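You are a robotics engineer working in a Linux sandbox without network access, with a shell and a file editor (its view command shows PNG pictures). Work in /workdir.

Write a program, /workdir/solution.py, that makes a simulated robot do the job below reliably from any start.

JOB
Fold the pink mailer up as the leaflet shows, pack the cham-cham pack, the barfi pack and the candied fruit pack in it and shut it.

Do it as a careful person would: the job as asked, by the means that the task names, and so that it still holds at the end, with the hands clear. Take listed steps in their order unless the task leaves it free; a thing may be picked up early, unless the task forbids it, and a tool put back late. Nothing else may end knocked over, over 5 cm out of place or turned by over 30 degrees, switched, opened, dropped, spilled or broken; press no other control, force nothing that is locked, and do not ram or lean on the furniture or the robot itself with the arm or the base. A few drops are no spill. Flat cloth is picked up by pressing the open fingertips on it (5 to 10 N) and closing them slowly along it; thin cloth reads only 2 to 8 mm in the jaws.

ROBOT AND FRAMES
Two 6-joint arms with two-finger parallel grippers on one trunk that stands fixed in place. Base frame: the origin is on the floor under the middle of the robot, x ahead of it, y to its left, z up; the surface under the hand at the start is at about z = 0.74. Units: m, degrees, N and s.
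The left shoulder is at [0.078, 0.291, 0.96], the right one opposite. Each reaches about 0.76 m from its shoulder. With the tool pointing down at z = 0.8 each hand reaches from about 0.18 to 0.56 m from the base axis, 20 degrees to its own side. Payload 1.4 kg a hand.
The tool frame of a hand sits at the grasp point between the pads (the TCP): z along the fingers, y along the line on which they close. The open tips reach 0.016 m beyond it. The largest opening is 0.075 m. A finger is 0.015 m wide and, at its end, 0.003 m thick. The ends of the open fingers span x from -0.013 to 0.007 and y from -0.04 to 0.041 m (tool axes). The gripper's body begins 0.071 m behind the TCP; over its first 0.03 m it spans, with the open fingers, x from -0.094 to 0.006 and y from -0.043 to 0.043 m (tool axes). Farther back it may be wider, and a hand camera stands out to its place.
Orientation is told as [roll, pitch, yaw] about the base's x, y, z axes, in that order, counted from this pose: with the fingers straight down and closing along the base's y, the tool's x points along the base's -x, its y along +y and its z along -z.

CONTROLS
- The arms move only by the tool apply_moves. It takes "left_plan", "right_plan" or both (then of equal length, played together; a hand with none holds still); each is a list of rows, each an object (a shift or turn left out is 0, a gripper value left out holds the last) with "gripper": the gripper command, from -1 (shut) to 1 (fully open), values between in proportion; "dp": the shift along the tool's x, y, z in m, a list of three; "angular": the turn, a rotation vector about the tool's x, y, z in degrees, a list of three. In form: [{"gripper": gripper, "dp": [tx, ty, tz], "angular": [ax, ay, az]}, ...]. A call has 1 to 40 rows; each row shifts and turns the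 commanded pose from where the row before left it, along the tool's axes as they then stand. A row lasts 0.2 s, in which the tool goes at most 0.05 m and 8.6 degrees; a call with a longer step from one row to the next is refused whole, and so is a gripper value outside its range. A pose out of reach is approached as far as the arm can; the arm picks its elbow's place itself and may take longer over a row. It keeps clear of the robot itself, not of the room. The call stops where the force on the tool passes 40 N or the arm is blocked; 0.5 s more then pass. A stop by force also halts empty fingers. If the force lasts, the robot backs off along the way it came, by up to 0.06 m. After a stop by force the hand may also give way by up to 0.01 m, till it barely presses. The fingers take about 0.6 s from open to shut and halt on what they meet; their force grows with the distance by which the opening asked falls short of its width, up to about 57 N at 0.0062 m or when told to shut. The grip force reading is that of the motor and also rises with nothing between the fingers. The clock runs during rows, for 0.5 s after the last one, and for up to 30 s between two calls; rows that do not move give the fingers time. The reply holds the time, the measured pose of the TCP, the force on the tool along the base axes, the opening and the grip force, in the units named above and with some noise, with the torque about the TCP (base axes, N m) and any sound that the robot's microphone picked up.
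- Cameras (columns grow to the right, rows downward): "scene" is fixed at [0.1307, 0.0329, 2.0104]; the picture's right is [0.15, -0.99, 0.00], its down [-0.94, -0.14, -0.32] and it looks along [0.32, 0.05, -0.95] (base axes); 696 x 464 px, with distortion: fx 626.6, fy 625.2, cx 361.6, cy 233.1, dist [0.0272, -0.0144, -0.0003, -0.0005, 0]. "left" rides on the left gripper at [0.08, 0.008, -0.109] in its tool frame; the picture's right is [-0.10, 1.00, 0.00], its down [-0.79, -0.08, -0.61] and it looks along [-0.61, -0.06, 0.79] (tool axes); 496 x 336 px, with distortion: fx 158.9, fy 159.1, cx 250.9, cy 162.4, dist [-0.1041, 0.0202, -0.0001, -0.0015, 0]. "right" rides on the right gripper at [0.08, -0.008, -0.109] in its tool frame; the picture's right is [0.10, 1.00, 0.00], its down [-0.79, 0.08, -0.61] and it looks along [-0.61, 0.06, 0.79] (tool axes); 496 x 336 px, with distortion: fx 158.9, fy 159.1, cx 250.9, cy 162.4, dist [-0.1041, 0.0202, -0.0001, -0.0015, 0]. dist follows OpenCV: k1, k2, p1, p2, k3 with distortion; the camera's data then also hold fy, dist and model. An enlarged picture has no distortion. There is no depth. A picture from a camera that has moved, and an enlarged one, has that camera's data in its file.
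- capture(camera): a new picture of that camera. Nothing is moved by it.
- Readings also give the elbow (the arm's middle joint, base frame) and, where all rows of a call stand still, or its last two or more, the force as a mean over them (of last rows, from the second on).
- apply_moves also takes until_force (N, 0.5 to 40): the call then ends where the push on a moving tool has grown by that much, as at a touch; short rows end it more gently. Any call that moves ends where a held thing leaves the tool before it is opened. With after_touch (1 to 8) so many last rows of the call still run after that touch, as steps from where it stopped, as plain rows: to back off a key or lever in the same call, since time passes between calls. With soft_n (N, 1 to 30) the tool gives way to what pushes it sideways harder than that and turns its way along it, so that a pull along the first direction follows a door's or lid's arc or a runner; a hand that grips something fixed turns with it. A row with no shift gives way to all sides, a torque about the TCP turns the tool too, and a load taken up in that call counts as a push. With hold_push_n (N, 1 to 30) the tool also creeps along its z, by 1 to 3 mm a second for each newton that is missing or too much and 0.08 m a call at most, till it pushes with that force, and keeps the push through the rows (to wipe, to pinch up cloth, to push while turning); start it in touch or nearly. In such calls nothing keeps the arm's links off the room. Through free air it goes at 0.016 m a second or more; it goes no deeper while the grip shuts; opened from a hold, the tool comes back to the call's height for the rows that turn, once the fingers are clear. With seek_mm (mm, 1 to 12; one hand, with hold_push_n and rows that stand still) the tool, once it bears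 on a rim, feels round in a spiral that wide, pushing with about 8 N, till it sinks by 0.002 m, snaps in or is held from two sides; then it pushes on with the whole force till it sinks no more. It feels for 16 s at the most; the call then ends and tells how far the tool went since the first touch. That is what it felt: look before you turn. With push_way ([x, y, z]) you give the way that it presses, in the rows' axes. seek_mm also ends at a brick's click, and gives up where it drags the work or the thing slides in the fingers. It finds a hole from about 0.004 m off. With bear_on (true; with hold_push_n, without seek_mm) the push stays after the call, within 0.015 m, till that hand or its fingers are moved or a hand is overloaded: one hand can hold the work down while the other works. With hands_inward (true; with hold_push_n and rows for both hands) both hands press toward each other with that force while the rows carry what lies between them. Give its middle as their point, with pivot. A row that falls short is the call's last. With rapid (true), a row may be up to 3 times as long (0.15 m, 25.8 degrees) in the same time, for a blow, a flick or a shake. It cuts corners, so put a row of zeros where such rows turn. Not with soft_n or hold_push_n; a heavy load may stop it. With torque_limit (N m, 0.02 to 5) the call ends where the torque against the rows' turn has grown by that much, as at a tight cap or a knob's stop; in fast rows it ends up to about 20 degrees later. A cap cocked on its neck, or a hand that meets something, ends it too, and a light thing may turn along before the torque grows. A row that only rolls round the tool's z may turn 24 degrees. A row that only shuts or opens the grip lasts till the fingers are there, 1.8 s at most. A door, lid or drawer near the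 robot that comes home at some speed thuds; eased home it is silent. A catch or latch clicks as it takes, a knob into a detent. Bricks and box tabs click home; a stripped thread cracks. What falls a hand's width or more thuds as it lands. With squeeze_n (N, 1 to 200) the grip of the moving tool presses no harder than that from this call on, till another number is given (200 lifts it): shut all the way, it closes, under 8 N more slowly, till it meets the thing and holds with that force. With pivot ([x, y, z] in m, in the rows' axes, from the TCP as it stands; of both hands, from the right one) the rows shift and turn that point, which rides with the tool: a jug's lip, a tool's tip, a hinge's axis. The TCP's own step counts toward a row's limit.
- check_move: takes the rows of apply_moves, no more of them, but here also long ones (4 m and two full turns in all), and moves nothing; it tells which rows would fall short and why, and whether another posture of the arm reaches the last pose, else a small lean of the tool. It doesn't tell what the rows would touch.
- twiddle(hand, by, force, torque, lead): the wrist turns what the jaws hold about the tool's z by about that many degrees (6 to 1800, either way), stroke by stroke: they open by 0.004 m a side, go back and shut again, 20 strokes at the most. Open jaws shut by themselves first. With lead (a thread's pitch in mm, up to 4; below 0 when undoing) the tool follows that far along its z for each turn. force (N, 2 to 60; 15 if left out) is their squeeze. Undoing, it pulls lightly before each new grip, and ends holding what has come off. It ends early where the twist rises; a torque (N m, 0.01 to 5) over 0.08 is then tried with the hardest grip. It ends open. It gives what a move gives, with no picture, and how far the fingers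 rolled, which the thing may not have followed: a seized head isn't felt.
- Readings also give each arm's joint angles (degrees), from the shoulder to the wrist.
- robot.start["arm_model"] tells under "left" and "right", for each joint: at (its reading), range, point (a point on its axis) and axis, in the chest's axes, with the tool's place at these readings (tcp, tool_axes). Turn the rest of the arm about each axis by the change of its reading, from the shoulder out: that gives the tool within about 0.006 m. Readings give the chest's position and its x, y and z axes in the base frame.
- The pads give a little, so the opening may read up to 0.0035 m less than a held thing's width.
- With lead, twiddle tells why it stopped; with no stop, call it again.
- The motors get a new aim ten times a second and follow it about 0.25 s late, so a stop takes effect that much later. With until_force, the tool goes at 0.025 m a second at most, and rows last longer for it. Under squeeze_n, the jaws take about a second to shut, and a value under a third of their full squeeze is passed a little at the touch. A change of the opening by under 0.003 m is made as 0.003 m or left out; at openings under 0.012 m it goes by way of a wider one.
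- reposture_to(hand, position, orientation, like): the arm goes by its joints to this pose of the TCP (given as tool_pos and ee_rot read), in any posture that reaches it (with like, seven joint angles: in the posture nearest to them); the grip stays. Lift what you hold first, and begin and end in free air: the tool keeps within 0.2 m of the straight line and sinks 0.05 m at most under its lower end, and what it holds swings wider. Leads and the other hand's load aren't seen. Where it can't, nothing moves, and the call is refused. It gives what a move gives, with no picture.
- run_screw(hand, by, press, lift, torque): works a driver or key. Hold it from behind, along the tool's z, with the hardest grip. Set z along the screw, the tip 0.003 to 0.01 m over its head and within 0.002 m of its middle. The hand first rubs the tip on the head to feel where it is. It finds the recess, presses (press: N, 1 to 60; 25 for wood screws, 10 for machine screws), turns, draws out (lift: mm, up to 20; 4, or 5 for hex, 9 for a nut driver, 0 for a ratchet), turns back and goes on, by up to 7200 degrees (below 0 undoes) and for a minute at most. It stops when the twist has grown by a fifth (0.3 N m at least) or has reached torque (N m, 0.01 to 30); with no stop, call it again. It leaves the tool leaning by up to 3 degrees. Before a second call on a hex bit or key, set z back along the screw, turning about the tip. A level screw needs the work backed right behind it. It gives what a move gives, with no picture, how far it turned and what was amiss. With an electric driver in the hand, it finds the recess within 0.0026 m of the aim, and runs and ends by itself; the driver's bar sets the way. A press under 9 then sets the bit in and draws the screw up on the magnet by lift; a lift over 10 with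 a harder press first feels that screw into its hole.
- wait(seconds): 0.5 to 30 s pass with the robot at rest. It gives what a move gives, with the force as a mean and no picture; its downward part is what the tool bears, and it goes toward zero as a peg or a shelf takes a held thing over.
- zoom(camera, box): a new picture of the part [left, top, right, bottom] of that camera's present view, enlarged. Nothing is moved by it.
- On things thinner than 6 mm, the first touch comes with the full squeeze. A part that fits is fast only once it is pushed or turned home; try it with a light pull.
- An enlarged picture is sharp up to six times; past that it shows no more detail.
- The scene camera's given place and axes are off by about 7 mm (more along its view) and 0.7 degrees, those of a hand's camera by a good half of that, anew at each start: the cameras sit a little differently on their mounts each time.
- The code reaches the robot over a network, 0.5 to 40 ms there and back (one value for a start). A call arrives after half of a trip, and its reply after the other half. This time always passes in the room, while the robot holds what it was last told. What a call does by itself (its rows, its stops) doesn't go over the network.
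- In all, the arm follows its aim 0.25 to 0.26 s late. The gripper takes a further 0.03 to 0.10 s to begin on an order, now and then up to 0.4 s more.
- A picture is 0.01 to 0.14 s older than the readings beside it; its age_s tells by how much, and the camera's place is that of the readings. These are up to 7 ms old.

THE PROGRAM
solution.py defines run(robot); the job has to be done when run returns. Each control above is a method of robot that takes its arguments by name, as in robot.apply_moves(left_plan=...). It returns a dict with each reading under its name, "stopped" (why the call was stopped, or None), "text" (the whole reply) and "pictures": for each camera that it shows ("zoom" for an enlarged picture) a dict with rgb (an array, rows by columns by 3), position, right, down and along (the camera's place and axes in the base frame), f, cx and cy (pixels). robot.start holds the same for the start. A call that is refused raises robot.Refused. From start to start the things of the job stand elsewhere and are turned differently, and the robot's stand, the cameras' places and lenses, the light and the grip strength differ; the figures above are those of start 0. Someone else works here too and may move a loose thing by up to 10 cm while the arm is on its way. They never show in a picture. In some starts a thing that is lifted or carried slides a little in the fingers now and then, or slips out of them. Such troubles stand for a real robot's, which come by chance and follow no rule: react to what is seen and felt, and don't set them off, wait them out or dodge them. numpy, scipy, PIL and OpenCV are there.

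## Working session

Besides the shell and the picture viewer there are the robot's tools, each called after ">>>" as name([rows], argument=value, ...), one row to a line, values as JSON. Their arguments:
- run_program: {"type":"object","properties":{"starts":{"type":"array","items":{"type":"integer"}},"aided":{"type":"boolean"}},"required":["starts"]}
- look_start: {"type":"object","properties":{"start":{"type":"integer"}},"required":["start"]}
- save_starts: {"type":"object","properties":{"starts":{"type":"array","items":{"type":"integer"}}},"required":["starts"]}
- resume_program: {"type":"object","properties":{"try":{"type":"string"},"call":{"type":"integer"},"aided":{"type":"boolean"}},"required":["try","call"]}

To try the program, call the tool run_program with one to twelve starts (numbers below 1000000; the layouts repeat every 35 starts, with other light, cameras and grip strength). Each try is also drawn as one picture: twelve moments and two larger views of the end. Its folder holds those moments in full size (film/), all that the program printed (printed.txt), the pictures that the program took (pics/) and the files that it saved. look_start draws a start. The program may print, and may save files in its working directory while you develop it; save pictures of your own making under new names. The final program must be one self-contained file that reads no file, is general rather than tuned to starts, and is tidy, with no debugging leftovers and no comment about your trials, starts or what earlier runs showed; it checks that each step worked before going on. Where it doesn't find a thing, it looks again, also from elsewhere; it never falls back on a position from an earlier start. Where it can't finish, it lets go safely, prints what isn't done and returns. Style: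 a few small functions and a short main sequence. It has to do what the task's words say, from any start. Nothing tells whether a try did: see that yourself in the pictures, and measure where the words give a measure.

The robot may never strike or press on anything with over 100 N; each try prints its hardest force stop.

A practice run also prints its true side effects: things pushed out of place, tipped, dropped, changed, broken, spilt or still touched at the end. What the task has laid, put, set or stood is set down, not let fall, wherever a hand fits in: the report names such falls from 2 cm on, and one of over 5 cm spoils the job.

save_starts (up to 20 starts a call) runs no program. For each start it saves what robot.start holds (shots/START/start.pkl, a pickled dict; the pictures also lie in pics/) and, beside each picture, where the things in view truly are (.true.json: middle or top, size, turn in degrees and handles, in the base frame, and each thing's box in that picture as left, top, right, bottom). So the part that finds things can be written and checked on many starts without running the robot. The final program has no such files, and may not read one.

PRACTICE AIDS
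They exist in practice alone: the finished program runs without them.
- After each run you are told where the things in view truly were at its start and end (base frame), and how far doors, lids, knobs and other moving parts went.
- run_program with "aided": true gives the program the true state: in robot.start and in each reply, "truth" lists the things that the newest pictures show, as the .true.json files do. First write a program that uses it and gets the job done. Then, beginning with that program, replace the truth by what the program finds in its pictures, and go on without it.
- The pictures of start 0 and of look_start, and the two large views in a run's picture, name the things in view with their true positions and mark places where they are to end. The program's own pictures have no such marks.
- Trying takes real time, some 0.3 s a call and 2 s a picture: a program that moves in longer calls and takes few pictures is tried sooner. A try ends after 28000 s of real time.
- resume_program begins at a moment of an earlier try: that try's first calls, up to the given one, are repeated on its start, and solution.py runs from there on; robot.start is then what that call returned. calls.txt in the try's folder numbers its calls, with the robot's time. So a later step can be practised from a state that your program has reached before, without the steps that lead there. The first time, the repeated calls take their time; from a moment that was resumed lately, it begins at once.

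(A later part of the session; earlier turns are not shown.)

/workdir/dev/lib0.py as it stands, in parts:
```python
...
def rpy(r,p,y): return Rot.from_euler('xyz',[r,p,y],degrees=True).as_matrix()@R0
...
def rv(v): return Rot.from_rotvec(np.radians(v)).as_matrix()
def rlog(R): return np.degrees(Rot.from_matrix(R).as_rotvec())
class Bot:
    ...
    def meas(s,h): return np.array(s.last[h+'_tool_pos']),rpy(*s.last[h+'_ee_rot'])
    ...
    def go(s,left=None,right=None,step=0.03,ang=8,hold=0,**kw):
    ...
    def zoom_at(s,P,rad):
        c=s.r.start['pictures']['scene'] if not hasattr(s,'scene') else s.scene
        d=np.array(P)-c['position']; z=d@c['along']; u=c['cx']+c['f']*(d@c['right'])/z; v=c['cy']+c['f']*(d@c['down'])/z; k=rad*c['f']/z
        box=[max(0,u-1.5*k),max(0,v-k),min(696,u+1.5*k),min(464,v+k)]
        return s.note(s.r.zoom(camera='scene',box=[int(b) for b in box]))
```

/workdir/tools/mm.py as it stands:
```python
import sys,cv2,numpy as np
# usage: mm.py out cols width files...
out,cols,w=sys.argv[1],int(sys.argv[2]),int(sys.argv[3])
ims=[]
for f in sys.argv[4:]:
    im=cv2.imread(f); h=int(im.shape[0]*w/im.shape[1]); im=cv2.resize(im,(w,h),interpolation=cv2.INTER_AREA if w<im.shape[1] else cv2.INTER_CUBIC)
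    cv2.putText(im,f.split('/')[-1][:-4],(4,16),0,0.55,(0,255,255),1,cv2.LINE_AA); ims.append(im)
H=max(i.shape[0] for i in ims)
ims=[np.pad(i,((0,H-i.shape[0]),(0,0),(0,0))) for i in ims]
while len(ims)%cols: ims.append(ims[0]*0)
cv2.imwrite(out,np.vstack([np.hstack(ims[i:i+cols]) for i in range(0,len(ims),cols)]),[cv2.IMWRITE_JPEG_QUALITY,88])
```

View /workdir/view/a.jpg

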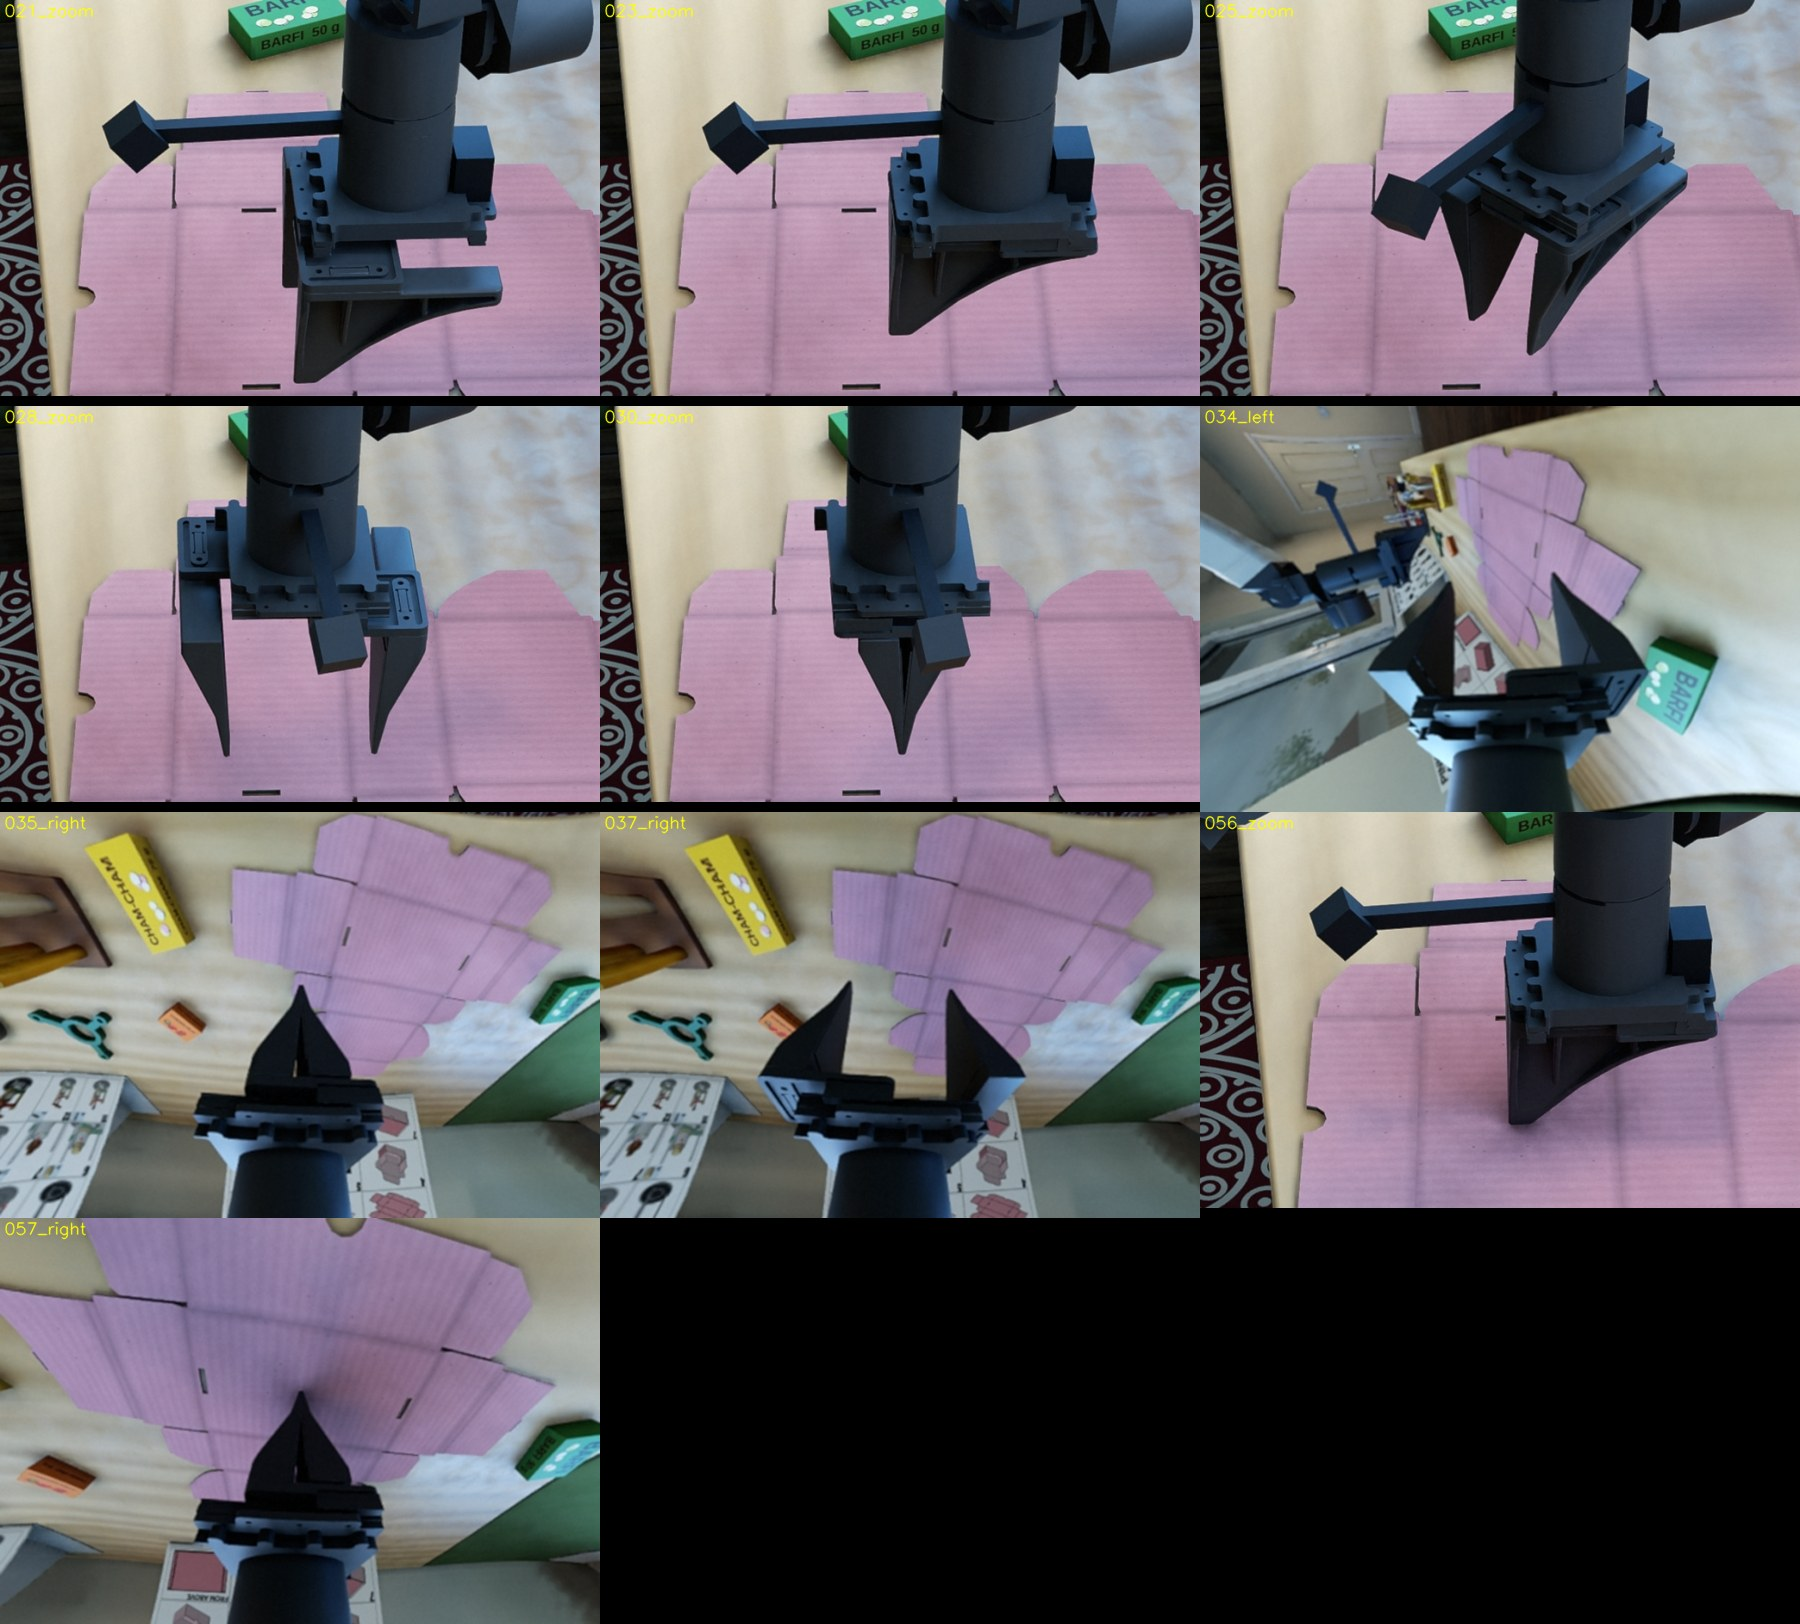

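```bash
cd /workdir
cat > dev/kin.py <<'E'
class Arm:
    def __init__(s,start,h):
        m=start['arm_model'][h]; J=[0,1,3,4,5,6]
        s.q0=np.array(m['at'])[J]; s.lim=np.array(m['range'])[J]; s.pt=np.array(m['point'])[J]+start['chest position']
        s.ax=np.array(m['axis'])[J]; s.ax/=np.linalg.norm(s.ax,axis=1)[:,None]
        s.p0=np.array(m['tcp'])+start['chest position']; s.R0=Rot.from_matrix(np.array(m['tool_axes']).T).as_matrix()
    def fk(s,q,full=False):
        R=np.eye(3); t=np.zeros(3); A=[];P=[]
        for a,p,d in zip(s.ax,s.pt,np.radians(q-s.q0)):
            A.append(R@a); P.append(R@p+t)
            Q=cv2.Rodrigues(a*d)[0]; t=t+R@(p-Q@p); R=R@Q
        p=R@s.p0+t; A=np.array(A); P=np.array(P)
        if full: return p,R@s.R0,np.vstack([np.cross(A,p-P).T,A.T]),P
        return p,R@s.R0
    def ik(s,p,R,q):
        q=np.array(q,float)
        for i in range(40):
            a,B,J,_=s.fk(q,True); e=np.r_[p-a,cv2.Rodrigues(R@B.T)[0].ravel()*.2]; J[3:]*=.2
            if np.abs(e).max()<1e-5: break
            d=np.degrees(np.linalg.solve(J.T@J+1e-5*np.eye(6),J.T@e)); q=np.clip(q+d/max(1,np.abs(d).max()/20),s.lim[:,0],s.lim[:,1])
        return q,np.linalg.norm(e)
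E
cat > dev/e2.py <<'E'
def run(robot):
    b=Bot(robot); rng=np.random.default_rng(1); log=[]
    m=b.truth['pink mailer']; c=np.array(m['centre'])
    arms={h:Arm(robot.start,h) for h in('left','right')}
    b.go(left=([.25,.42,1.0],rpy(0,0,0)),right=([.25,-.42,1.0],rpy(0,0,0)))
    sc=robot.capture(camera='scene')['pictures']['scene']; z=b.zoom_at(c,.28)['pictures']['zoom']
    for h,s in(('left',1),('right',-1)):
        A=arms[h]; k=0
        while k<16:
            p=np.array([c[0]+rng.uniform(-.08,.1),c[1]+s*rng.uniform(-.05,.2),rng.uniform(.83,.92)])
            R=rv([0,0,rng.uniform(-20,20)])@rv([-s*rng.uniform(-10,50),0,0])@rv([0,rng.uniform(-25,15),0])@rpy(0,0,rng.uniform(-70,70))
            q,e=A.ik(p,R,np.array(b.last[h+'_joint angles'])[[0,1,3,4,5,6]])
            if e>1e-4 or q[2]<25 or (np.abs(q-A.lim.T)<4).any(): continue
            if (p+R@[-.094,0,-.07])[2]<.8 or (p+R@[.09,0,-.11])[2]<.8: continue
            k+=1
            r=b.go(**{h:(p,R)},hold=2)
            pic=robot.capture(camera=h)['pictures'][h]
            log.append(dict(h=h,cmd=b.cmd[h],qc=q,q=r[h+'_joint angles'],meas=b.meas(h),pic=pic,F=r[h+'_ft_force'],stop=r['stopped']))
        b.go(**{h:([.25,s*.42,1.0],rpy(0,0,0))})
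    pickle.dump(dict(log=log,m=m,start={k:v for k,v in robot.start.items() if k!='pictures'},scene=sc,zoom=z),open('log.pkl','wb'))
E
cat dev/lib0.py dev/kin.py dev/e2.py > solution.py
```

```text
(no output)
```

>>> run_program(starts=[34,20,8], aided=true)

```text
start 34: the program ran to its end; ended at 93 s after 69 calls; force stops 0; side effects: none; picture: runs/005_start34/film.png
truly, at the start (base frame, m): pink mailer middle [0.412, -0.018, 0.741], turned -97.0 degrees; cham-cham pack middle [0.368, -0.308, 0.752], turned -166.0 degrees; pink mailer inside top [0.416, -0.018, 0.743], turned -97.0 degrees; barfi pack middle [0.47, 0.261, 0.75], turned 16.0 degrees; candied fruit pack middle [0.538, -0.327, 0.75], turned 36.0 degrees; pink mailer left front ear middle [0.347, 0.099, 0.741], turned to -0.0 degrees (shut 90.0, open 0.0); pink mailer front wall middle [0.333, -0.007, 0.741], turned to 0.0 degrees (shut 90.0, open 0.0); pink mailer left outer wall middle [0.427, 0.099, 0.741], turned to -0.0 degrees (shut 90.0, open 0.0); pink mailer left wall top middle [0.431, 0.131, 0.741], turned to -0.0 degrees (shut 90.0, open 0.0); pink mailer left inner wall middle [0.435, 0.162, 0.741], turned to -0.0 degrees (shut 90.0, open 0.0); pink mailer right front ear middle [0.321, -0.114, 0.741], turned to -0.0 degrees (shut 90.0, open 0.0); pink mailer left back ear middle [0.504, 0.079, 0.741], turned to 0.0 degrees (shut 90.0, open 0.0); pink mailer right inner wall middle [0.39, -0.197, 0.741], turned to -0.0 degrees (shut 90.0, open 0.0); pink mailer right wall top middle [0.394, -0.166, 0.741], turned to -0.0 degrees (shut 90.0, open 0.0); pink mailer right outer wall middle [0.398, -0.134, 0.741], turned to -0.0 degrees (shut 90.0, open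 0.0); pink mailer back wall middle [0.492, -0.028, 0.741], turned to -0.0 degrees (shut 90.0, open 0.0)
truly, at the end (base frame, m): pink mailer middle [0.412, -0.018, 0.741], turned -97.0 degrees; cham-cham pack middle [0.368, -0.308, 0.752], turned -166.0 degrees; pink mailer inside top [0.416, -0.018, 0.743], turned -97.0 degrees; barfi pack middle [0.47, 0.261, 0.75], turned 16.0 degrees; candied fruit pack middle [0.538, -0.327, 0.75], turned 36.0 degrees; steel leg sleeve middle [0.372, -0.427, 0.773], turned -90.0 degrees; steel leg sleeve middle [0.372, -0.482, 0.773], turned -90.0 degrees; brass pillar sleeve middle [0.424, -0.427, 0.789], turned -90.0 degrees; brass pillar sleeve middle [0.424, -0.482, 0.789], turned -90.0 degrees; steel leg sleeve middle [0.372, -0.537, 0.773], turned -90.0 degrees; brass pillar sleeve middle [0.424, -0.537, 0.789], turned -90.0 degrees; peg board middle [0.398, -0.507, 0.754], turned -90.0 degrees; press spindle middle [0.398, -0.592, 0.786], turned 90.0 degrees; pink mailer right inner wall middle [0.39, -0.197, 0.741], turned to -0.0 degrees (shut 90.0, open 0.0); pink mailer right wall top middle [0.394, -0.166, 0.741], turned to -0.0 degrees (shut 90.0, open 0.0); pink mailer right front ear middle [0.321, -0.114, 0.741], turned to -0.0 degrees (shut 90.0, open 0.0)
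truly, parts that move: pink mailer left front ear turns from 90 (shut) to 0 (open) degrees: -0 at the start, -0 to -0 on the way, -0 at the end; pink mailer front wall turns from 90 (shut) to 0 (open) degrees: 0 at the start, 0 to 0 on the way, 0 at the end; pink mailer left outer wall turns from 90 (shut) to 0 (open) degrees: -0 at the start, -0 to -0 on the way, -0 at the end; pink mailer left wall top turns from 90 (shut) to 0 (open) degrees: -0 at the start, -0 to -0 on the way, -0 at the end; pink mailer left inner wall turns from 90 (shut) to 0 (open) degrees: -0 at the start, -0 to -0 on the way, -0 at the end; pink mailer right front ear turns from 90 (shut) to 0 (open) degrees: -0 at the start, -0 to -0 on the way, -0 at the end; pink mailer left back ear turns from 90 (shut) to 0 (open) degrees: 0 at the start, 0 to 0 on the way, 0 at the end; pink mailer right inner wall turns from 90 (shut) to 0 (open) degrees: -0 at the start, -0 to -0 on the way, -0 at the end

start 20: the program ran to its end; ended at 91 s after 69 calls; force stops 0; side effects: none; picture: runs/005_start20/film.png
truly, at the start (base frame, m): pink mailer middle [0.378, -0.052, 0.741], turned -81.0 degrees; cham-cham pack middle [0.566, -0.274, 0.752], turned -46.0 degrees; pink mailer inside top [0.382, -0.051, 0.743], turned -81.0 degrees; barfi pack middle [0.313, 0.268, 0.75], turned -152.0 degrees; candied fruit pack middle [0.433, -0.327, 0.75], turned -6.0 degrees; pink mailer left wall top middle [0.355, 0.096, 0.741], turned to -0.0 degrees (shut 90.0, open 0.0); pink mailer left outer wall middle [0.36, 0.064, 0.741], turned to -0.0 degrees (shut 90.0, open 0.0); pink mailer left inner wall middle [0.35, 0.127, 0.741], turned to -0.0 degrees (shut 90.0, open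 0.0); pink mailer left front ear middle [0.283, 0.042, 0.741], turned to -0.0 degrees (shut 90.0, open 0.0); steel leg sleeve middle [0.322, -0.482, 0.773], turned -90.0 degrees; pink mailer left back ear middle [0.439, 0.067, 0.741], turned to 0.0 degrees (shut 90.0, open 0.0); steel leg sleeve middle [0.322, -0.537, 0.773], turned -90.0 degrees; steel leg sleeve middle [0.322, -0.427, 0.773], turned -90.0 degrees; press spindle middle [0.348, -0.592, 0.786], turned 90.0 degrees; brass pillar sleeve middle [0.374, -0.482, 0.789], turned -90.0 degrees; brass pillar sleeve middle [0.374, -0.537, 0.789], turned -90.0 degrees
truly, at the end (base frame, m): pink mailer middle [0.378, -0.052, 0.741], turned -81.0 degrees; cham-cham pack middle [0.566, -0.274, 0.752], turned -46.0 degrees; pink mailer inside top [0.382, -0.051, 0.743], turned -81.0 degrees; barfi pack middle [0.313, 0.268, 0.75], turned -152.0 degrees; candied fruit pack middle [0.433, -0.327, 0.75], turned -6.0 degrees; steel leg sleeve middle [0.322, -0.427, 0.773], turned -90.0 degrees; brass pillar sleeve middle [0.374, -0.427, 0.789], turned -90.0 degrees; steel leg sleeve middle [0.322, -0.482, 0.773], turned -90.0 degrees; brass pillar sleeve middle [0.374, -0.482, 0.789], turned -90.0 degrees; steel leg sleeve middle [0.322, -0.537, 0.773], turned -90.0 degrees; brass pillar sleeve middle [0.374, -0.537, 0.789], turned -90.0 degrees; peg board middle [0.348, -0.507, 0.754], turned -90.0 degrees; press spindle middle [0.348, -0.592, 0.786], turned 90.0 degrees; pink mailer right inner wall middle [0.406, -0.231, 0.741], turned to -0.0 degrees (shut 90.0, open 0.0); pink mailer right front ear middle [0.317, -0.17, 0.741], turned to -0.0 degrees (shut 90.0, open 0.0); pink mailer right wall top middle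 [0.402, -0.2, 0.741], turned to -0.0 degrees (shut 90.0, open 0.0)
truly, parts that move: pink mailer left wall top turns from 90 (shut) to 0 (open) degrees: -0 at the start, -0 to -0 on the way, -0 at the end; pink mailer left outer wall turns from 90 (shut) to 0 (open) degrees: -0 at the start, -0 to -0 on the way, -0 at the end; pink mailer left inner wall turns from 90 (shut) to 0 (open) degrees: -0 at the start, -0 to -0 on the way, -0 at the end; pink mailer left front ear turns from 90 (shut) to 0 (open) degrees: -0 at the start, -0 to -0 on the way, -0 at the end; pink mailer left back ear turns from 90 (shut) to 0 (open) degrees: 0 at the start, 0 to 0 on the way, 0 at the end; pink mailer right inner wall turns from 90 (shut) to 0 (open) degrees: -0 at the start, -0 to -0 on the way, -0 at the end; pink mailer right front ear turns from 90 (shut) to 0 (open) degrees: -0 at the start, -0 to -0 on the way, -0 at the end; pink mailer right wall top turns from 90 (shut) to 0 (open) degrees: -0 at the start, -0 to -0 on the way, -0 at the end

start 8: the program ran to its end; ended at 94 s after 69 calls; force stops 0; side effects: none; picture: runs/005_start8/film.png
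truly, at the start (base frame, m): pink mailer middle [0.393, 0.037, 0.741], turned -99.0 degrees; cham-cham pack middle [0.387, -0.262, 0.752], turned -119.0 degrees; pink mailer inside top [0.397, 0.036, 0.743], turned -99.0 degrees; barfi pack middle [0.347, 0.296, 0.75], turned 15.0 degrees; candied fruit pack middle [0.492, -0.25, 0.75], turned -125.0 degrees; pink mailer left front ear middle [0.332, 0.155, 0.741], turned to -0.0 degrees (shut 90.0, open 0.0); pink mailer front wall middle [0.314, 0.05, 0.741], turned to 0.0 degrees (shut 90.0, open 0.0); pink mailer left outer wall middle [0.411, 0.153, 0.741], turned to -0.0 degrees (shut 90.0, open 0.0); pink mailer left wall top middle [0.416, 0.185, 0.741], turned to -0.0 degrees (shut 90.0, open 0.0); pink mailer right inner wall middle [0.364, -0.142, 0.741], turned to -0.0 degrees (shut 90.0, open 0.0); pink mailer right wall top middle [0.369, -0.111, 0.741], turned to -0.0 degrees (shut 90.0, open 0.0); pink mailer right front ear middle [0.298, -0.057, 0.741], turned to -0.0 degrees (shut 90.0, open 0.0); pink mailer right outer wall middle [0.374, -0.079, 0.741], turned to -0.0 degrees (shut 90.0, open 0.0); pink mailer left inner wall middle [0.421, 0.216, 0.741], turned to -0.0 degrees (shut 90.0, open 0.0); pink mailer left back ear middle [0.488, 0.13, 0.741], turned to 0.0 degrees (shut 90.0, open 0.0); pink mailer back wall middle [0.472, 0.024, 0.741], turned to -0.0 degrees (shut 90.0, open 0.0)
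truly, at the end (base frame, m): pink mailer middle [0.393, 0.037, 0.741], turned -99.0 degrees; cham-cham pack middle [0.387, -0.262, 0.752], turned -119.0 degrees; pink mailer inside top [0.397, 0.036, 0.743], turned -99.0 degrees; barfi pack middle [0.347, 0.296, 0.75], turned 15.0 degrees; candied fruit pack middle [0.492, -0.25, 0.75], turned -125.0 degrees; steel leg sleeve middle [0.322, -0.432, 0.773], turned -90.0 degrees; steel leg sleeve middle [0.322, -0.377, 0.773], turned -90.0 degrees; brass pillar sleeve middle [0.374, -0.432, 0.789], turned -90.0 degrees; brass pillar sleeve middle [0.374, -0.377, 0.789], turned -90.0 degrees; steel leg sleeve middle [0.322, -0.487, 0.773], turned -90.0 degrees; brass pillar sleeve middle [0.374, -0.487, 0.789], turned -90.0 degrees; press spindle middle [0.348, -0.542, 0.786], turned 90.0 degrees; peg board middle [0.348, -0.457, 0.754], turned -90.0 degrees; pink mailer left inner wall middle [0.421, 0.216, 0.741], turned to -0.0 degrees (shut 90.0, open 0.0); green cradle middle [0.539, -0.477, 0.746], turned -90.0 degrees; pink mailer left front ear middle [0.332, 0.155, 0.741], turned to -0.0 degrees (shut 90.0, open 0.0)
truly, parts that move: pink mailer left front ear turns from 90 (shut) to 0 (open) degrees: -0 at the start, -0 to -0 on the way, -0 at the end; pink mailer front wall turns from 90 (shut) to 0 (open) degrees: 0 at the start, 0 to 0 on the way, 0 at the end; pink mailer left outer wall turns from 90 (shut) to 0 (open) degrees: -0 at the start, -0 to -0 on the way, -0 at the end; pink mailer left wall top turns from 90 (shut) to 0 (open) degrees: -0 at the start, -0 to -0 on the way, -0 at the end; pink mailer right inner wall turns from 90 (shut) to 0 (open) degrees: -0 at the start, -0 to -0 on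 the way, -0 at the end; pink mailer right wall top turns from 90 (shut) to 0 (open) degrees: -0 at the start, -0 to -0 on the way, -0 at the end; pink mailer right front ear turns from 90 (shut) to 0 (open) degrees: -0 at the start, -0 to -0 on the way, -0 at the end; pink mailer right outer wall turns from 90 (shut) to 0 (open) degrees: -0 at the start, -0 to -0 on the way, -0 at the end
```

```bash
cd /workdir; cat > tools/a1.py <<'E'
exec(open('dev/lib0.py').read()); exec(open('dev/kin.py').read())
from scipy.optimize import least_squares
from scipy.ndimage import map_coordinates
half=[(0,-98.8),(7.4,-101.9),(10.5,-109.3),(86,-109.3),(86,-107.3),(109,-106.7),(133.5,-92.3),(133.5,-59),(130,-55),None,(133,-53),(147.8,-53),(147.8,-49.2),(210.6,-46.3),(210.6,-9),None,(210.6,9),(210.6,46.3),(147.8,49.2),(147.8,53),(133,53),None,(130,55),(133.5,59),(133.5,92.3),(109,106.7),(90,107.3),None,(93,118),(106.5,130),(126.5,155.7),(126.5,186.3),(78,203.3),(78,211),None,(73,213),(73,242),(70.3,252),(63,259.6),(53,262.3),(0,262.3)]
P=[];N=[]
for s in(1,-1):
    for a,b in zip(half,half[1:]):
        if a is None or b is None: continue
        a=np.array(a);b=np.array(b);L=np.linalg.norm(b-a)
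        if L<6: continue
        for t in np.linspace(2/L,1-2/L,int(L/5)+1):
            P.append((a+(b-a)*t)*[s,1]); d=(b-a)/L; N.append([d[1]*s,-d[0]])
P=np.array(P)/1000;N=np.array(N)
def pink(rgb):
    f=rgb.astype(np.float32); return ((f[...,0]+f[...,2])/2-f[...,1])/(f.mean(2)+25)
def proj(c,X,pos=None,R=None):
    if R is None: pos=c['position'];R=Rot.from_matrix(np.array([c['right'],c['down'],c['along']]).T).as_matrix()
    d=(X-pos)@R; z=np.maximum(d[:,2],1e-3); x=d[:,0]/z;y=d[:,1]/z; r=x*x+y*y
    if 'dist' in c:
        k=c['dist']; f=1+k[0]*r+k[1]*r*r; x,y=x*f+2*k[2]*x*y+k[3]*(r+2*x*x),y*f+k[2]*(r+2*y*y)+2*k[3]*x*y
    return np.stack([c['cx']+c['f']*x,c['cy']+c.get('fy',c['f'])*y],1)
def fit(c,X,Xn,flip=None):
    rgb=c['rgb']; pk=cv2.GaussianBlur(pink(rgb),(0,0),.7); g=rgb.mean(2); f=rgb.astype(np.float32); lin=(f[...,0]+f[...,2])/2-f[...,1]; lin=cv2.GaussianBlur(lin,(0,0),.6)
    Rc=Rot.from_matrix(np.array([c['right'],c['down'],c['along']]).T).as_matrix(); pos=c['position']
    x=np.zeros(6); pose=lambda x:(pos+x[:3],rv(x[3:]*100)@Rc)
    for W in(22,16,12,8,5,3,3):
        a=proj(c,X,*pose(x)); n=proj(c,Xn,*pose(x)); n=n[1::2]-n[::2]; n=np.stack([n[:,1],-n[:,0]],1)*flip[:,None]; n/=np.linalg.norm(n,axis=1)[:,None]+1e-9
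        t=np.arange(-W-3,W+3.1,.5); S=a[:,None]+t[None,:,None]*n[:,None]
        v=map_coordinates(lin,[S[...,1],S[...,0]],order=1,cval=np.nan); gg=map_coordinates(g,[S[...,1],S[...,0]],order=1); pp=map_coordinates(pk,[S[...,1],S[...,0]],order=1)
        d=np.nan_to_num(v[:,4:-8]-v[:,8:-4])*(pp[:,:-12]>.06)*(pp[:,12:]<.04)*(gg[:,12:]>50); d=d*np.exp(-.3*(t[6:-6]/W)**2)
        k=d.argmax(1); ok=(d.max(1)>5)&(k>0)&(k<d.shape[1]-1); i=np.arange(len(k)); k=np.clip(k,1,d.shape[1]-2)
        off=t[6:-6][k]+.25*(d[i,k-1]-d[i,k+1])/np.minimum(d[i,k-1]+d[i,k+1]-2*d[i,k],-1e-6)
        T=a+off[:,None]*n
        res=lambda x:np.r_[((proj(c,X[ok],*pose(x))-T[ok])*n[ok]).sum(1),x[:3]*20,x[3:]*10]
        r=least_squares(res,x,loss='cauchy',f_scale=W/6); x=r.x
    return pose(x),ok.sum(),np.median(np.abs(r.fun)),Rc
if __name__=='__main__':
  out={}
  for st in(34,20,8):
    D=pickle.load(open(f'runs/005_start{st}/log.pkl','rb')); m=D['m']; Rm=rv([0,0,m['yaw']])
    to=lambda P:np.c_[P,np.full(len(P),.002)]@Rm.T+m['centre']
    X=to(P); Tn=np.c_[-N[:,1],N[:,0]]; Xn=to(np.stack([P-Tn*.001,P+Tn*.001],1).reshape(-1,2)); flip=-np.ones(len(P))
    ims=[]
    for l in D['log']:
        c=l['pic']; (p,R),n,e,Rc=fit(c,X,Xn,flip); l['cam']=(p,R);l['n']=n;l['e']=e
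        tp,tR=l['meas']; dR=R@Rc.T; tcp=p+dR@(tp-c['position'])
        q=np.array(l['q'])[[0,1,3,4,5,6]]
        if st==34 or 1: print(st,l['h'][0],n,'%.2f'%e,'dtcp',np.round((tcp-tp)*1000,1),'drot',np.round(rlog(dR),1),'tool',np.round(rlog(dR)@tR,1),'dq',np.round(q-l['qc'],1)) if len(ims)%16<7 else 0
        im=c['rgb'][...,::-1].copy()
        for a in proj(c,X,p,R): 
            if abs(a).max()<1000: cv2.circle(im,tuple(np.round(a).astype(int)),1,(0,255,0),-1)
        ims.append(im)
    cv2.imwrite(f'view/f{st}.jpg',np.vstack([np.hstack(ims[i:i+3]) for i in (0,16)]))
    out[st]=D
  pickle.dump(out,open('view/cal.pkl','wb'))
E
python3 tools/a1.py
```

```text
34 l 148 0.14 dtcp [-0.3  7.5  1.6] drot [-0.1  1.2  3.1] tool [-1.  -0.  -3.2] dq [-0.2 -0.3  0.4  0.1 -0.3 -0.4]
34 l 204 0.21 dtcp [2.2 8.5 0.7] drot [0.  1.9 3.1] tool [-1.3 -0.3 -3.4] dq [-0.  -0.5 -0.8  0.5  0.6 -0. ]
34 l 215 0.19 dtcp [2.7 7.7 1.1] drot [0.3 0.9 3.3] tool [-1.4 -0.  -3.1] dq [-0.  -0.5  0.5 -0.4 -0.4  0.7]
34 l 291 0.14 dtcp [1.3 4.8 0.3] drot [0.6 2.  2.7] tool [-1.1  0.7 -3.2] dq [0.3 1.  0.2 0.  0.4 0.3]
34 l 254 0.16 dtcp [3.5 3.2 1.7] drot [1.2 1.5 2.5] tool [-0.5  0.2 -3.1] dq [ 0.4 -1.1  0.7 -0.4  0.3  0.7]
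34 l 222 0.14 dtcp [4.3 4.8 1.1] drot [1.4 1.3 3.2] tool [-0.7  0.8 -3.6] dq [ 0.1 -0.1 -0.7 -0.1 -0.3  0.7]
34 l 257 0.14 dtcp [-0.8  3.   0.7] drot [0.3 2.3 2.6] tool [-0.2  0.9 -3.4] dq [ 0.1  0.9 -0.2  0.1  0.6  0.5]
34 r 253 0.16 dtcp [ 1.8 -5.2  8.6] drot [ 0.4  2.7 -3. ] tool [-0.7 -0.2  4. ] dq [-0.3 -1.   0.7 -0.6  0.7 -0.5]
34 r 243 0.16 dtcp [ 4.6 -4.3  5.4] drot [-0.6  2.  -3.5] tool [0.7 0.1 4. ] dq [-0.3  0.8 -0.3  0.2 -0.5 -0.4]
34 r 240 0.17 dtcp [-5.3 -8.1  1.2] drot [ 0.5  2.2 -3.3] tool [-1.   0.5  3.8] dq [-0.2 -0.8  0.6  0.2 -0.2  0.6]
34 r 277 0.16 dtcp [ 3.  -0.1  4.2] drot [-0.5  0.5 -3.4] tool [0.1 0.3 3.5] dq [ 0.2  1.  -0.4 -0.2  0.3 -0.3]
34 r 245 0.20 dtcp [-5.9 -6.4  1.4] drot [ 0.6  1.5 -3.4] tool [-0.9  0.5  3.7] dq [-0.2 -0.7  0.5 -0.1  0.4  0.4]
34 r 278 0.13 dtcp [-0.  -0.4  6.8] drot [ 1.3  2.  -2.9] tool [-0.4  0.6  3.7] dq [ 0.2  0.9 -0.5  0.5  0.6 -0.8]
34 r 279 0.16 dtcp [-4.8 -4.7  3.4] drot [ 2.1  3.1 -2.1] tool [-0.8 -0.1  4.2] dq [-0.5 -0.3 -0.9  1.1  0.5 -0.1]
20 l 160 0.13 dtcp [-0.9  6.5  2.7] drot [-0.6  1.   2.2] tool [-0.6  0.5 -2.3] dq [-0.2 -0.4  0.5  0.4 -0.4 -0.5]
20 l 190 0.17 dtcp [ 0.5  9.  -0.3] drot [-0.2  1.4  1.9] tool [-0.8  0.  -2.3] dq [-0.3 -0.8 -0.3  0.5  0.4 -0.2]
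20 l 216 0.18 dtcp [0.9 8.1 0.6] drot [-0.   0.9  2.2] tool [-0.8  0.3 -2.2] dq [-0.2 -0.7  0.8 -0.6 -0.2  0.6]
20 l 264 0.13 dtcp [-0.3  5.6  0.3] drot [0.  1.9 1.5] tool [-0.3  0.9 -2.2] dq [ 0.3  0.7  0.1 -0.4  0.5  0.5]
20 l 242 0.13 dtcp [3.3 3.9 3.6] drot [-0.   1.2  2.2] tool [ 0.6  0.1 -2.5] dq [-0.  -0.3 -0.1 -0.1  0.4  0.1]
20 l 227 0.12 dtcp [3.8 7.1 0.6] drot [0.4 1.8 2.1] tool [ 0.6  0.7 -2.7] dq [-0.1 -0.9  0.9 -0.8 -0.3  0.5]
20 l 255 0.09 dtcp [0.5 4.8 0.7] drot [-0.4  2.5  1.4] tool [ 1.   0.4 -2.7] dq [ 0.3  1.  -0.  -0.1  0.6  0.8]
20 r 201 0.15 dtcp [-4.2 -4.1  3.3] drot [ 2.   1.7 -0.3] tool [-2.5 -0.8  0.6] dq [-0.1 -0.6  0.9  0.2  0.3  0.6]
20 r 244 0.11 dtcp [ 1.7 -5.8 10.1] drot [ 3.  -1.3 -0.7] tool [-2.8 -1.6 -0.7] dq [ 0.2 -0.7  0.5 -0.7  0.6 -0.1]
20 r 219 0.15 dtcp [ 0.4 -2.2 10.5] drot [ 3.   0.3 -0.4] tool [-2.1  2.1  0.4] dq [-0.1  0.8 -0.4  0.3 -0.3 -0.3]
20 r 235 0.18 dtcp [-3.7 -4.9  3.8] drot [2.5 0.6 0.1] tool [-1.5 -2.   0.5] dq [-0.3 -0.9  0.9  0.2 -0.1  0.4]
20 r 251 0.15 dtcp [0.6 1.6 5.8] drot [ 3.1  0.  -0.7] tool [-3.   1.   0.2] dq [ 0.2  0.6  0.2 -0.5  0.3 -0.5]
20 r 263 0.19 dtcp [-3.7 -4.9  2.7] drot [ 2.6  0.5 -0.2] tool [-1.7 -2.   0.6] dq [-0.1 -1.2  1.6 -0.4  0.5  0.5]
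20 r 265 0.12 dtcp [-1.2 -2.  10.3] drot [ 3.  -1.3  0.3] tool [-3.3  0.2 -0.2] dq [ 0.5  0.2 -0.1  0.   0.7 -0.1]
8 l 152 0.12 dtcp [-0.2  2.5  4.8] drot [ 1.1 -0.6 -0.7] tool [ 0.1 -1.   1. ] dq [-0.3 -0.7 -0.3  0.4 -0.2 -0.5]
8 l 203 0.23 dtcp [0.6 2.6 4.3] drot [ 1.5 -1.  -0.2] tool [-0.2 -1.5  0.9] dq [-0.3  0.  -0.3  0.4  0.3 -0.5]
8 l 220 0.18 dtcp [0.8 1.7 5. ] drot [ 1.2 -1.2 -0.5] tool [-0.3 -1.5  0.8] dq [-0.3 -0.7  0.4  0.  -0.4  0.4]
8 l 285 0.14 dtcp [-0.5  1.5  3.1] drot [ 1.2 -1.3 -0.4] tool [-1.1 -0.7  1.3] dq [ 0.4  0.5  0.4 -0.2  0.6  0.5]
8 l 238 0.13 dtcp [2.1 2.1 2.3] drot [ 0.7 -1.4 -1.2] tool [-1.  -0.8  1.5] dq [ 0.3 -1.   0.9 -0.3 -0.2  0.4]
8 l 225 0.13 dtcp [3.2 1.8 3. ] drot [ 0.9 -1.3 -0.6] tool [-1.4  0.1  0.9] dq [-0.2 -0.8  0.3  0.1 -0.3  0.3]
8 l 259 0.14 dtcp [-0.1  1.1  3. ] drot [ 1.  -1.  -0.5] tool [-0.7  0.6  1.2] dq [ 0.2  1.  -0.4  0.3  0.9  0.4]
8 r 219 0.17 dtcp [ 4.7 -6.8 -3.3] drot [-2.2  0.7 -3. ] tool [1.1 2.2 3. ] dq [-0.3 -1.   1.2 -0.8  0.2  0.5]
8 r 244 0.16 dtcp [ 5.2  2.1 -1.8] drot [-2.   3.7 -1.9] tool [1.5 1.4 4.1] dq [ 0.  -1.   0.9 -0.6  0.6 -0.5]
8 r 248 0.15 dtcp [ 9.2 -7.5 -6.4] drot [-2.5  2.1 -3. ] tool [ 2.4 -1.   3.6] dq [-0.4  0.5 -0.4  0.4 -0.2 -0.7]
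8 r 240 0.20 dtcp [ 1.3 -4.1 -4.5] drot [-1.9  2.1 -3.1] tool [-0.   2.6  3.3] dq [-0.4 -0.9  0.6  0.3 -0.2  0.3]
8 r 270 0.18 dtcp [ 8.1 -4.9 -4.3] drot [-2.5  1.  -2.4] tool [2.3 0.1 2.8] dq [ 0.1  0.9 -0.4 -0.4  0.2 -0.5]
8 r 242 0.19 dtcp [ 1.3 -3.5 -4.1] drot [-1.7  1.6 -3.2] tool [0.1 2.5 3.1] dq [-0.1 -1.1  1.4 -0.9  0.5  0.7]
8 r 267 0.14 dtcp [ 6.2 -1.6 -4.4] drot [-1.   3.  -2.7] tool [2.2 0.7 3.5] dq [ 0.2  0.3 -0.3  0.5  0.4 -0.4]
```

View /workdir/view/f34.jpg

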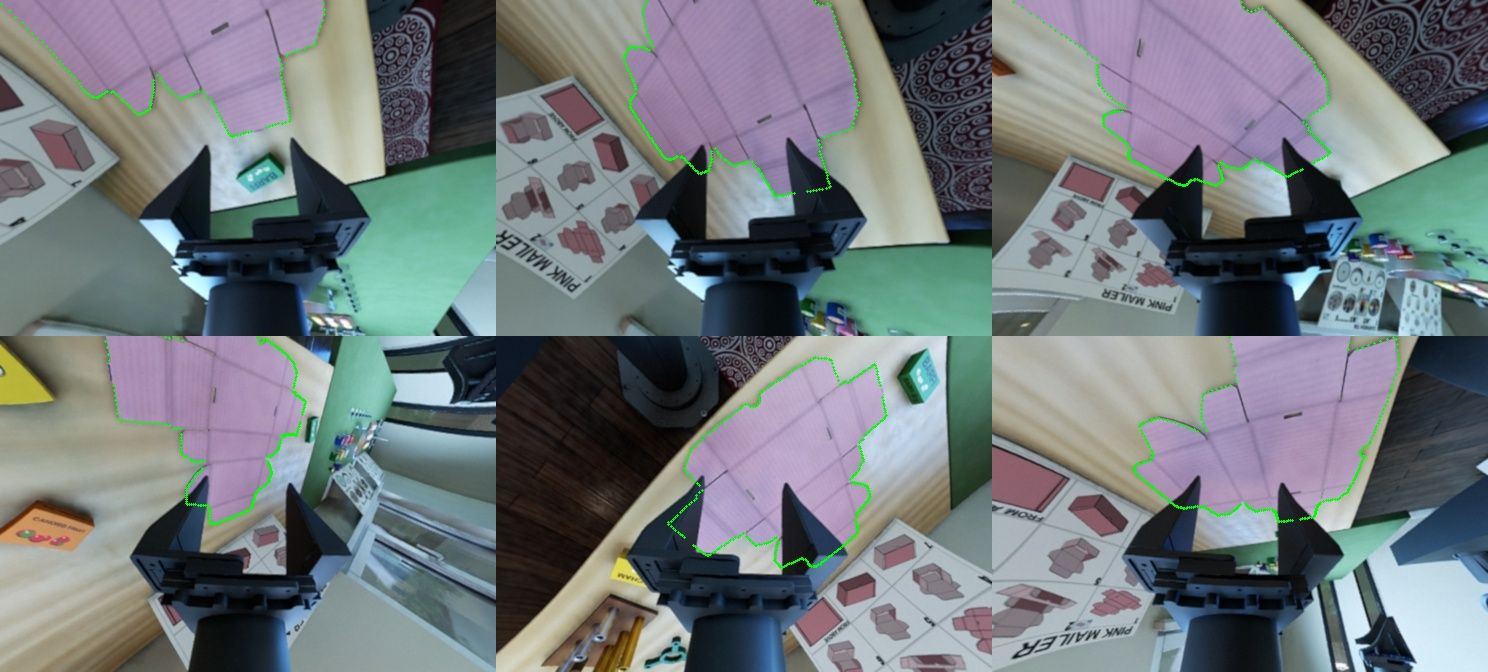

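```bash
cd /workdir; cat > tools/a2.py <<'E'
exec(open('dev/lib0.py').read()); exec(open('dev/kin.py').read())
from scipy.optimize import least_squares
O=pickle.load(open('view/cal.pkl','rb'))
for st,D in O.items():
  for h in('left','right'):
    A=Arm(D['start'],h); L=[l for l in D['log'] if l['h']==h and l['n']>120 and l['e']<.3]
    for l in L:
        c=l['pic']; Rc=Rot.from_matrix(np.array([c['right'],c['down'],c['along']]).T).as_matrix()
        l['qq']=np.array(l['q'])[[0,1,3,4,5,6]]; p,R=A.fk(l['qq']); l['fkerr']=np.r_[(p-l['meas'][0])*1000,rlog(R@l['meas'][1].T)]
        l['qq'],_=A.ik(*l['meas'],l['qq']); p,R=l['meas']
        l['mount']=(R.T@(c['position']-p),R.T@Rc)
        p,R,J,P=A.fk(l['qq'],True); 
        # gravity torque proxy
        ms=[(P[2]+P[1])/2,(P[3]+P[2])/2,P[3],P[4],P[5]+R@[0,0,.03]]; mm=[1.3,1,.4,.4,1.0]; link=[1,2,2,3,5]
        l['tau']=np.array([sum(np.cross(x-P[j],[0,0,-9.8*m])@J[3:,j] for x,m,k in zip(ms,mm,link) if k>=j) for j in range(6)])
    mp=np.mean([l['mount'][0] for l in L],0); mR=Rot.from_matrix([l['mount'][1] for l in L]).mean().as_matrix()
    if st==34: print('fkerr',np.std([l['fkerr'] for l in L],0),'mount',mp,np.std([l['mount'][0] for l in L],0),mR, 'tau',np.mean([l['tau'] for l in L],0),np.std([l['tau'] for l in L],0))
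    for mode in('off','off+sag','off+sag+back','off+sag+scale','off+sag+scale+base'):
        def res(x):
            o=[]
            for l in L:
                q=l['qq']+x[:6]
                if 'sag' in mode: q=q+x[15:21]*l['tau']
                if 'back' in mode: q=q+x[21:27]*np.tanh((l['qc']-l['qq'])*5)
                if 'scale' in mode: q=q+x[21:27]*(l['qq']-[0,45,80,50,90,0])/50
                p,R=A.fk(q)
                if 'base' in mode: B=rv([x[27],x[28],0]); p=A.pt[0]+B@(p-A.pt[0]); R=B@R
                cp=p+R@(mp+x[6:9]/1000); cR=R@rv(x[9:12])@mR
                cp=cp+x[12:15]/1000
                dR=l['cam'][1]@cR.T
                o+=[(l['cam'][0]+dR@(p-cp)-p)*1000,rlog(dR)*3]
            return np.r_[np.concatenate(o),x[:6]/4,x[6:9]/4,x[9:12]/.4,x[12:15]/2,x[15:]/1]
        r=least_squares(res,np.zeros(29),loss='soft_l1'); e=r.fun[:6*len(L)].reshape(-1,6)
        print(st,h[0],len(L),mode.ljust(18),'rms',np.round(np.sqrt((e**2).mean(0))/[1,1,1,3,3,3],2), *(['\n    off',np.round(r.x[:6],1),'cam',np.round(r.x[6:12],1),'base',np.round(r.x[12:15],1),'sag',np.round(r.x[15:21],2)] if mode=='off+sag' else []), *([np.round(r.x[21:27],2)] if mode in('off+sag+scale','off+sag+back') else []))
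E
python3 tools/a2.py
```

```text
fkerr [0.2065 0.1878 0.337  0.0344 0.0507 0.0582] mount [ 0.0801  0.0074 -0.1092] [0.0003 0.0002 0.0002] [[-0.096  -0.7873 -0.6091]
 [ 0.9954 -0.0759 -0.0587]
 [-0.     -0.6119  0.7909]] tau [ 0.     10.038   5.7641  0.5225  0.1304  0.    ] [0.     1.4819 0.3727 0.3195 0.1401 0.    ]
34 l 16 off                rms [0.75 0.73 0.69 0.19 0.2  0.18]
34 l 16 off+sag            rms [0.51 0.53 0.53 0.19 0.16 0.18] 
    off [-0.5 -1.1  0.5  0.3  0.3  2.6] cam [-2.8  1.  -0.3 -0.3  0.1 -0. ] base [ 2.9 -0.7  1. ] sag [ 0.    0.06  0.04  0.63 -0.15 -0.  ]
34 l 16 off+sag+back       rms [0.56 0.48 0.44 0.19 0.14 0.12] [-0.15 -0.06 -0.02 -0.03 -0.   -0.03]
34 l 16 off+sag+scale      rms [0.53 0.49 0.5  0.2  0.13 0.13] [-0.45 -0.11  0.29 -0.19  0.06  0.02]
34 l 16 off+sag+scale+base rms [0.52 0.5  0.48 0.15 0.13 0.12]
fkerr [0.2239 0.2629 0.1842 0.0433 0.0453 0.0533] mount [ 0.0799 -0.0081 -0.1092] [0.0003 0.0001 0.0002] [[ 0.0983 -0.7874 -0.6086]
 [ 0.9952  0.0778  0.06  ]
 [ 0.0001 -0.6115  0.7912]] tau [ 0.      9.4078  5.4893  0.4483  0.1767 -0.    ] [0.     2.1012 0.3979 0.3542 0.1779 0.    ]
34 r 16 off                rms [0.73 0.83 0.9  0.2  0.22 0.12]
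34 r 16 off+sag            rms [0.52 0.85 0.96 0.21 0.17 0.11] 
    off [-0.3 -0.5  0.3  0.6 -0.3  3.2] cam [ 2.5  2.9 -4.2 -0.2 -0.5 -0. ] base [ 6.3 -4.1 -0.3] sag [ 0.    0.04  0.06  0.34 -0.26  0.  ]
34 r 16 off+sag+back       rms [0.5  0.49 0.84 0.19 0.14 0.08] [-0.14 -0.11 -0.08 -0.1   0.06  0.03]
34 r 16 off+sag+scale      rms [0.53 0.78 0.97 0.21 0.16 0.1 ] [-0.43 -0.13  0.12  0.07  0.1   0.  ]
34 r 16 off+sag+scale+base rms [0.39 0.62 0.59 0.12 0.16 0.15]
20 l 16 off                rms [0.78 0.99 1.06 0.15 0.23 0.15]
20 l 16 off+sag            rms [0.51 0.88 0.88 0.13 0.13 0.14] 
    off [-0.6 -1.   0.3  0.7 -0.5  1.6] cam [-0.7  1.5 -1.1  0.1 -0.2 -0. ] base [ 3.8  1.1 -0.3] sag [-0.    0.06  0.01  0.72 -0.19 -0.  ]
20 l 16 off+sag+back       rms [0.53 0.75 0.73 0.11 0.14 0.09] [-0.17 -0.05  0.05  0.02 -0.02 -0.04]
20 l 16 off+sag+scale      rms [0.53 0.83 0.83 0.13 0.13 0.13] [-0.34  0.07  0.4   0.17  0.07 -0.  ]
20 l 16 off+sag+scale+base rms [0.51 0.62 0.41 0.09 0.13 0.1 ]
20 r 16 off                rms [0.78 0.79 0.68 0.2  0.17 0.18]
20 r 16 off+sag            rms [0.48 0.79 0.59 0.16 0.16 0.17] 
    off [-0.9 -1.   0.3 -0.9 -3.  -0.4] cam [ 1.4  1.7 -4.3  0.   0.2 -0. ] base [ 0.2 -4.5  0.2] sag [-0.    0.06  0.06  0.39 -0.34  0.  ]
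20 r 16 off+sag+back       rms [0.44 0.43 0.66 0.17 0.14 0.12] [-0.16  0.   -0.04 -0.07 -0.02 -0.05]
20 r 16 off+sag+scale      rms [0.5  0.79 0.57 0.17 0.14 0.14] [-0.17  0.19  0.11 -0.22  0.11 -0.01]
20 r 16 off+sag+scale+base rms [0.42 0.76 0.31 0.08 0.11 0.15]
8 l 16 off                rms [0.69 0.74 0.71 0.2  0.21 0.18]
8 l 16 off+sag            rms [0.47 0.49 0.49 0.19 0.14 0.17] 
    off [ 0.1 -1.3  0.8 -0.7  1.3 -0.9] cam [-0.3 -1.  -1.9  0.1 -0.1  0. ] base [-0.  -1.6  1.5] sag [-0.    0.07 -0.05  0.71 -0.22  0.  ]
8 l 16 off+sag+back       rms [0.29 0.29 0.33 0.19 0.13 0.08] [-0.14 -0.07 -0.02 -0.02  0.01 -0.02]
8 l 16 off+sag+scale      rms [0.45 0.47 0.46 0.2  0.11 0.13] [-0.26 -0.1   0.14 -0.34  0.07  0.03]
8 l 16 off+sag+scale+base rms [0.47 0.52 0.44 0.11 0.11 0.14]
8 r 16 off                rms [0.64 0.82 0.67 0.1  0.16 0.19]
8 r 16 off+sag            rms [0.56 0.72 0.65 0.1  0.11 0.19] 
    off [ 0.2 -0.9  0.7  1.7  1.4  3.1] cam [-3.4  2.   3.  -0.  -0.2 -0. ] base [11.1 -1.5 -0.9] sag [ 0.    0.05  0.    0.38 -0.04 -0.  ]
8 r 16 off+sag+back       rms [0.51 0.47 0.59 0.08 0.08 0.14] [-0.19 -0.08 -0.05 -0.06 -0.01 -0.02]
8 r 16 off+sag+scale      rms [0.47 0.64 0.63 0.09 0.11 0.18] [-0.53  0.28  0.15  0.06 -0.19 -0.  ]
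8 r 16 off+sag+scale+base rms [0.46 0.62 0.61 0.09 0.12 0.19]
```

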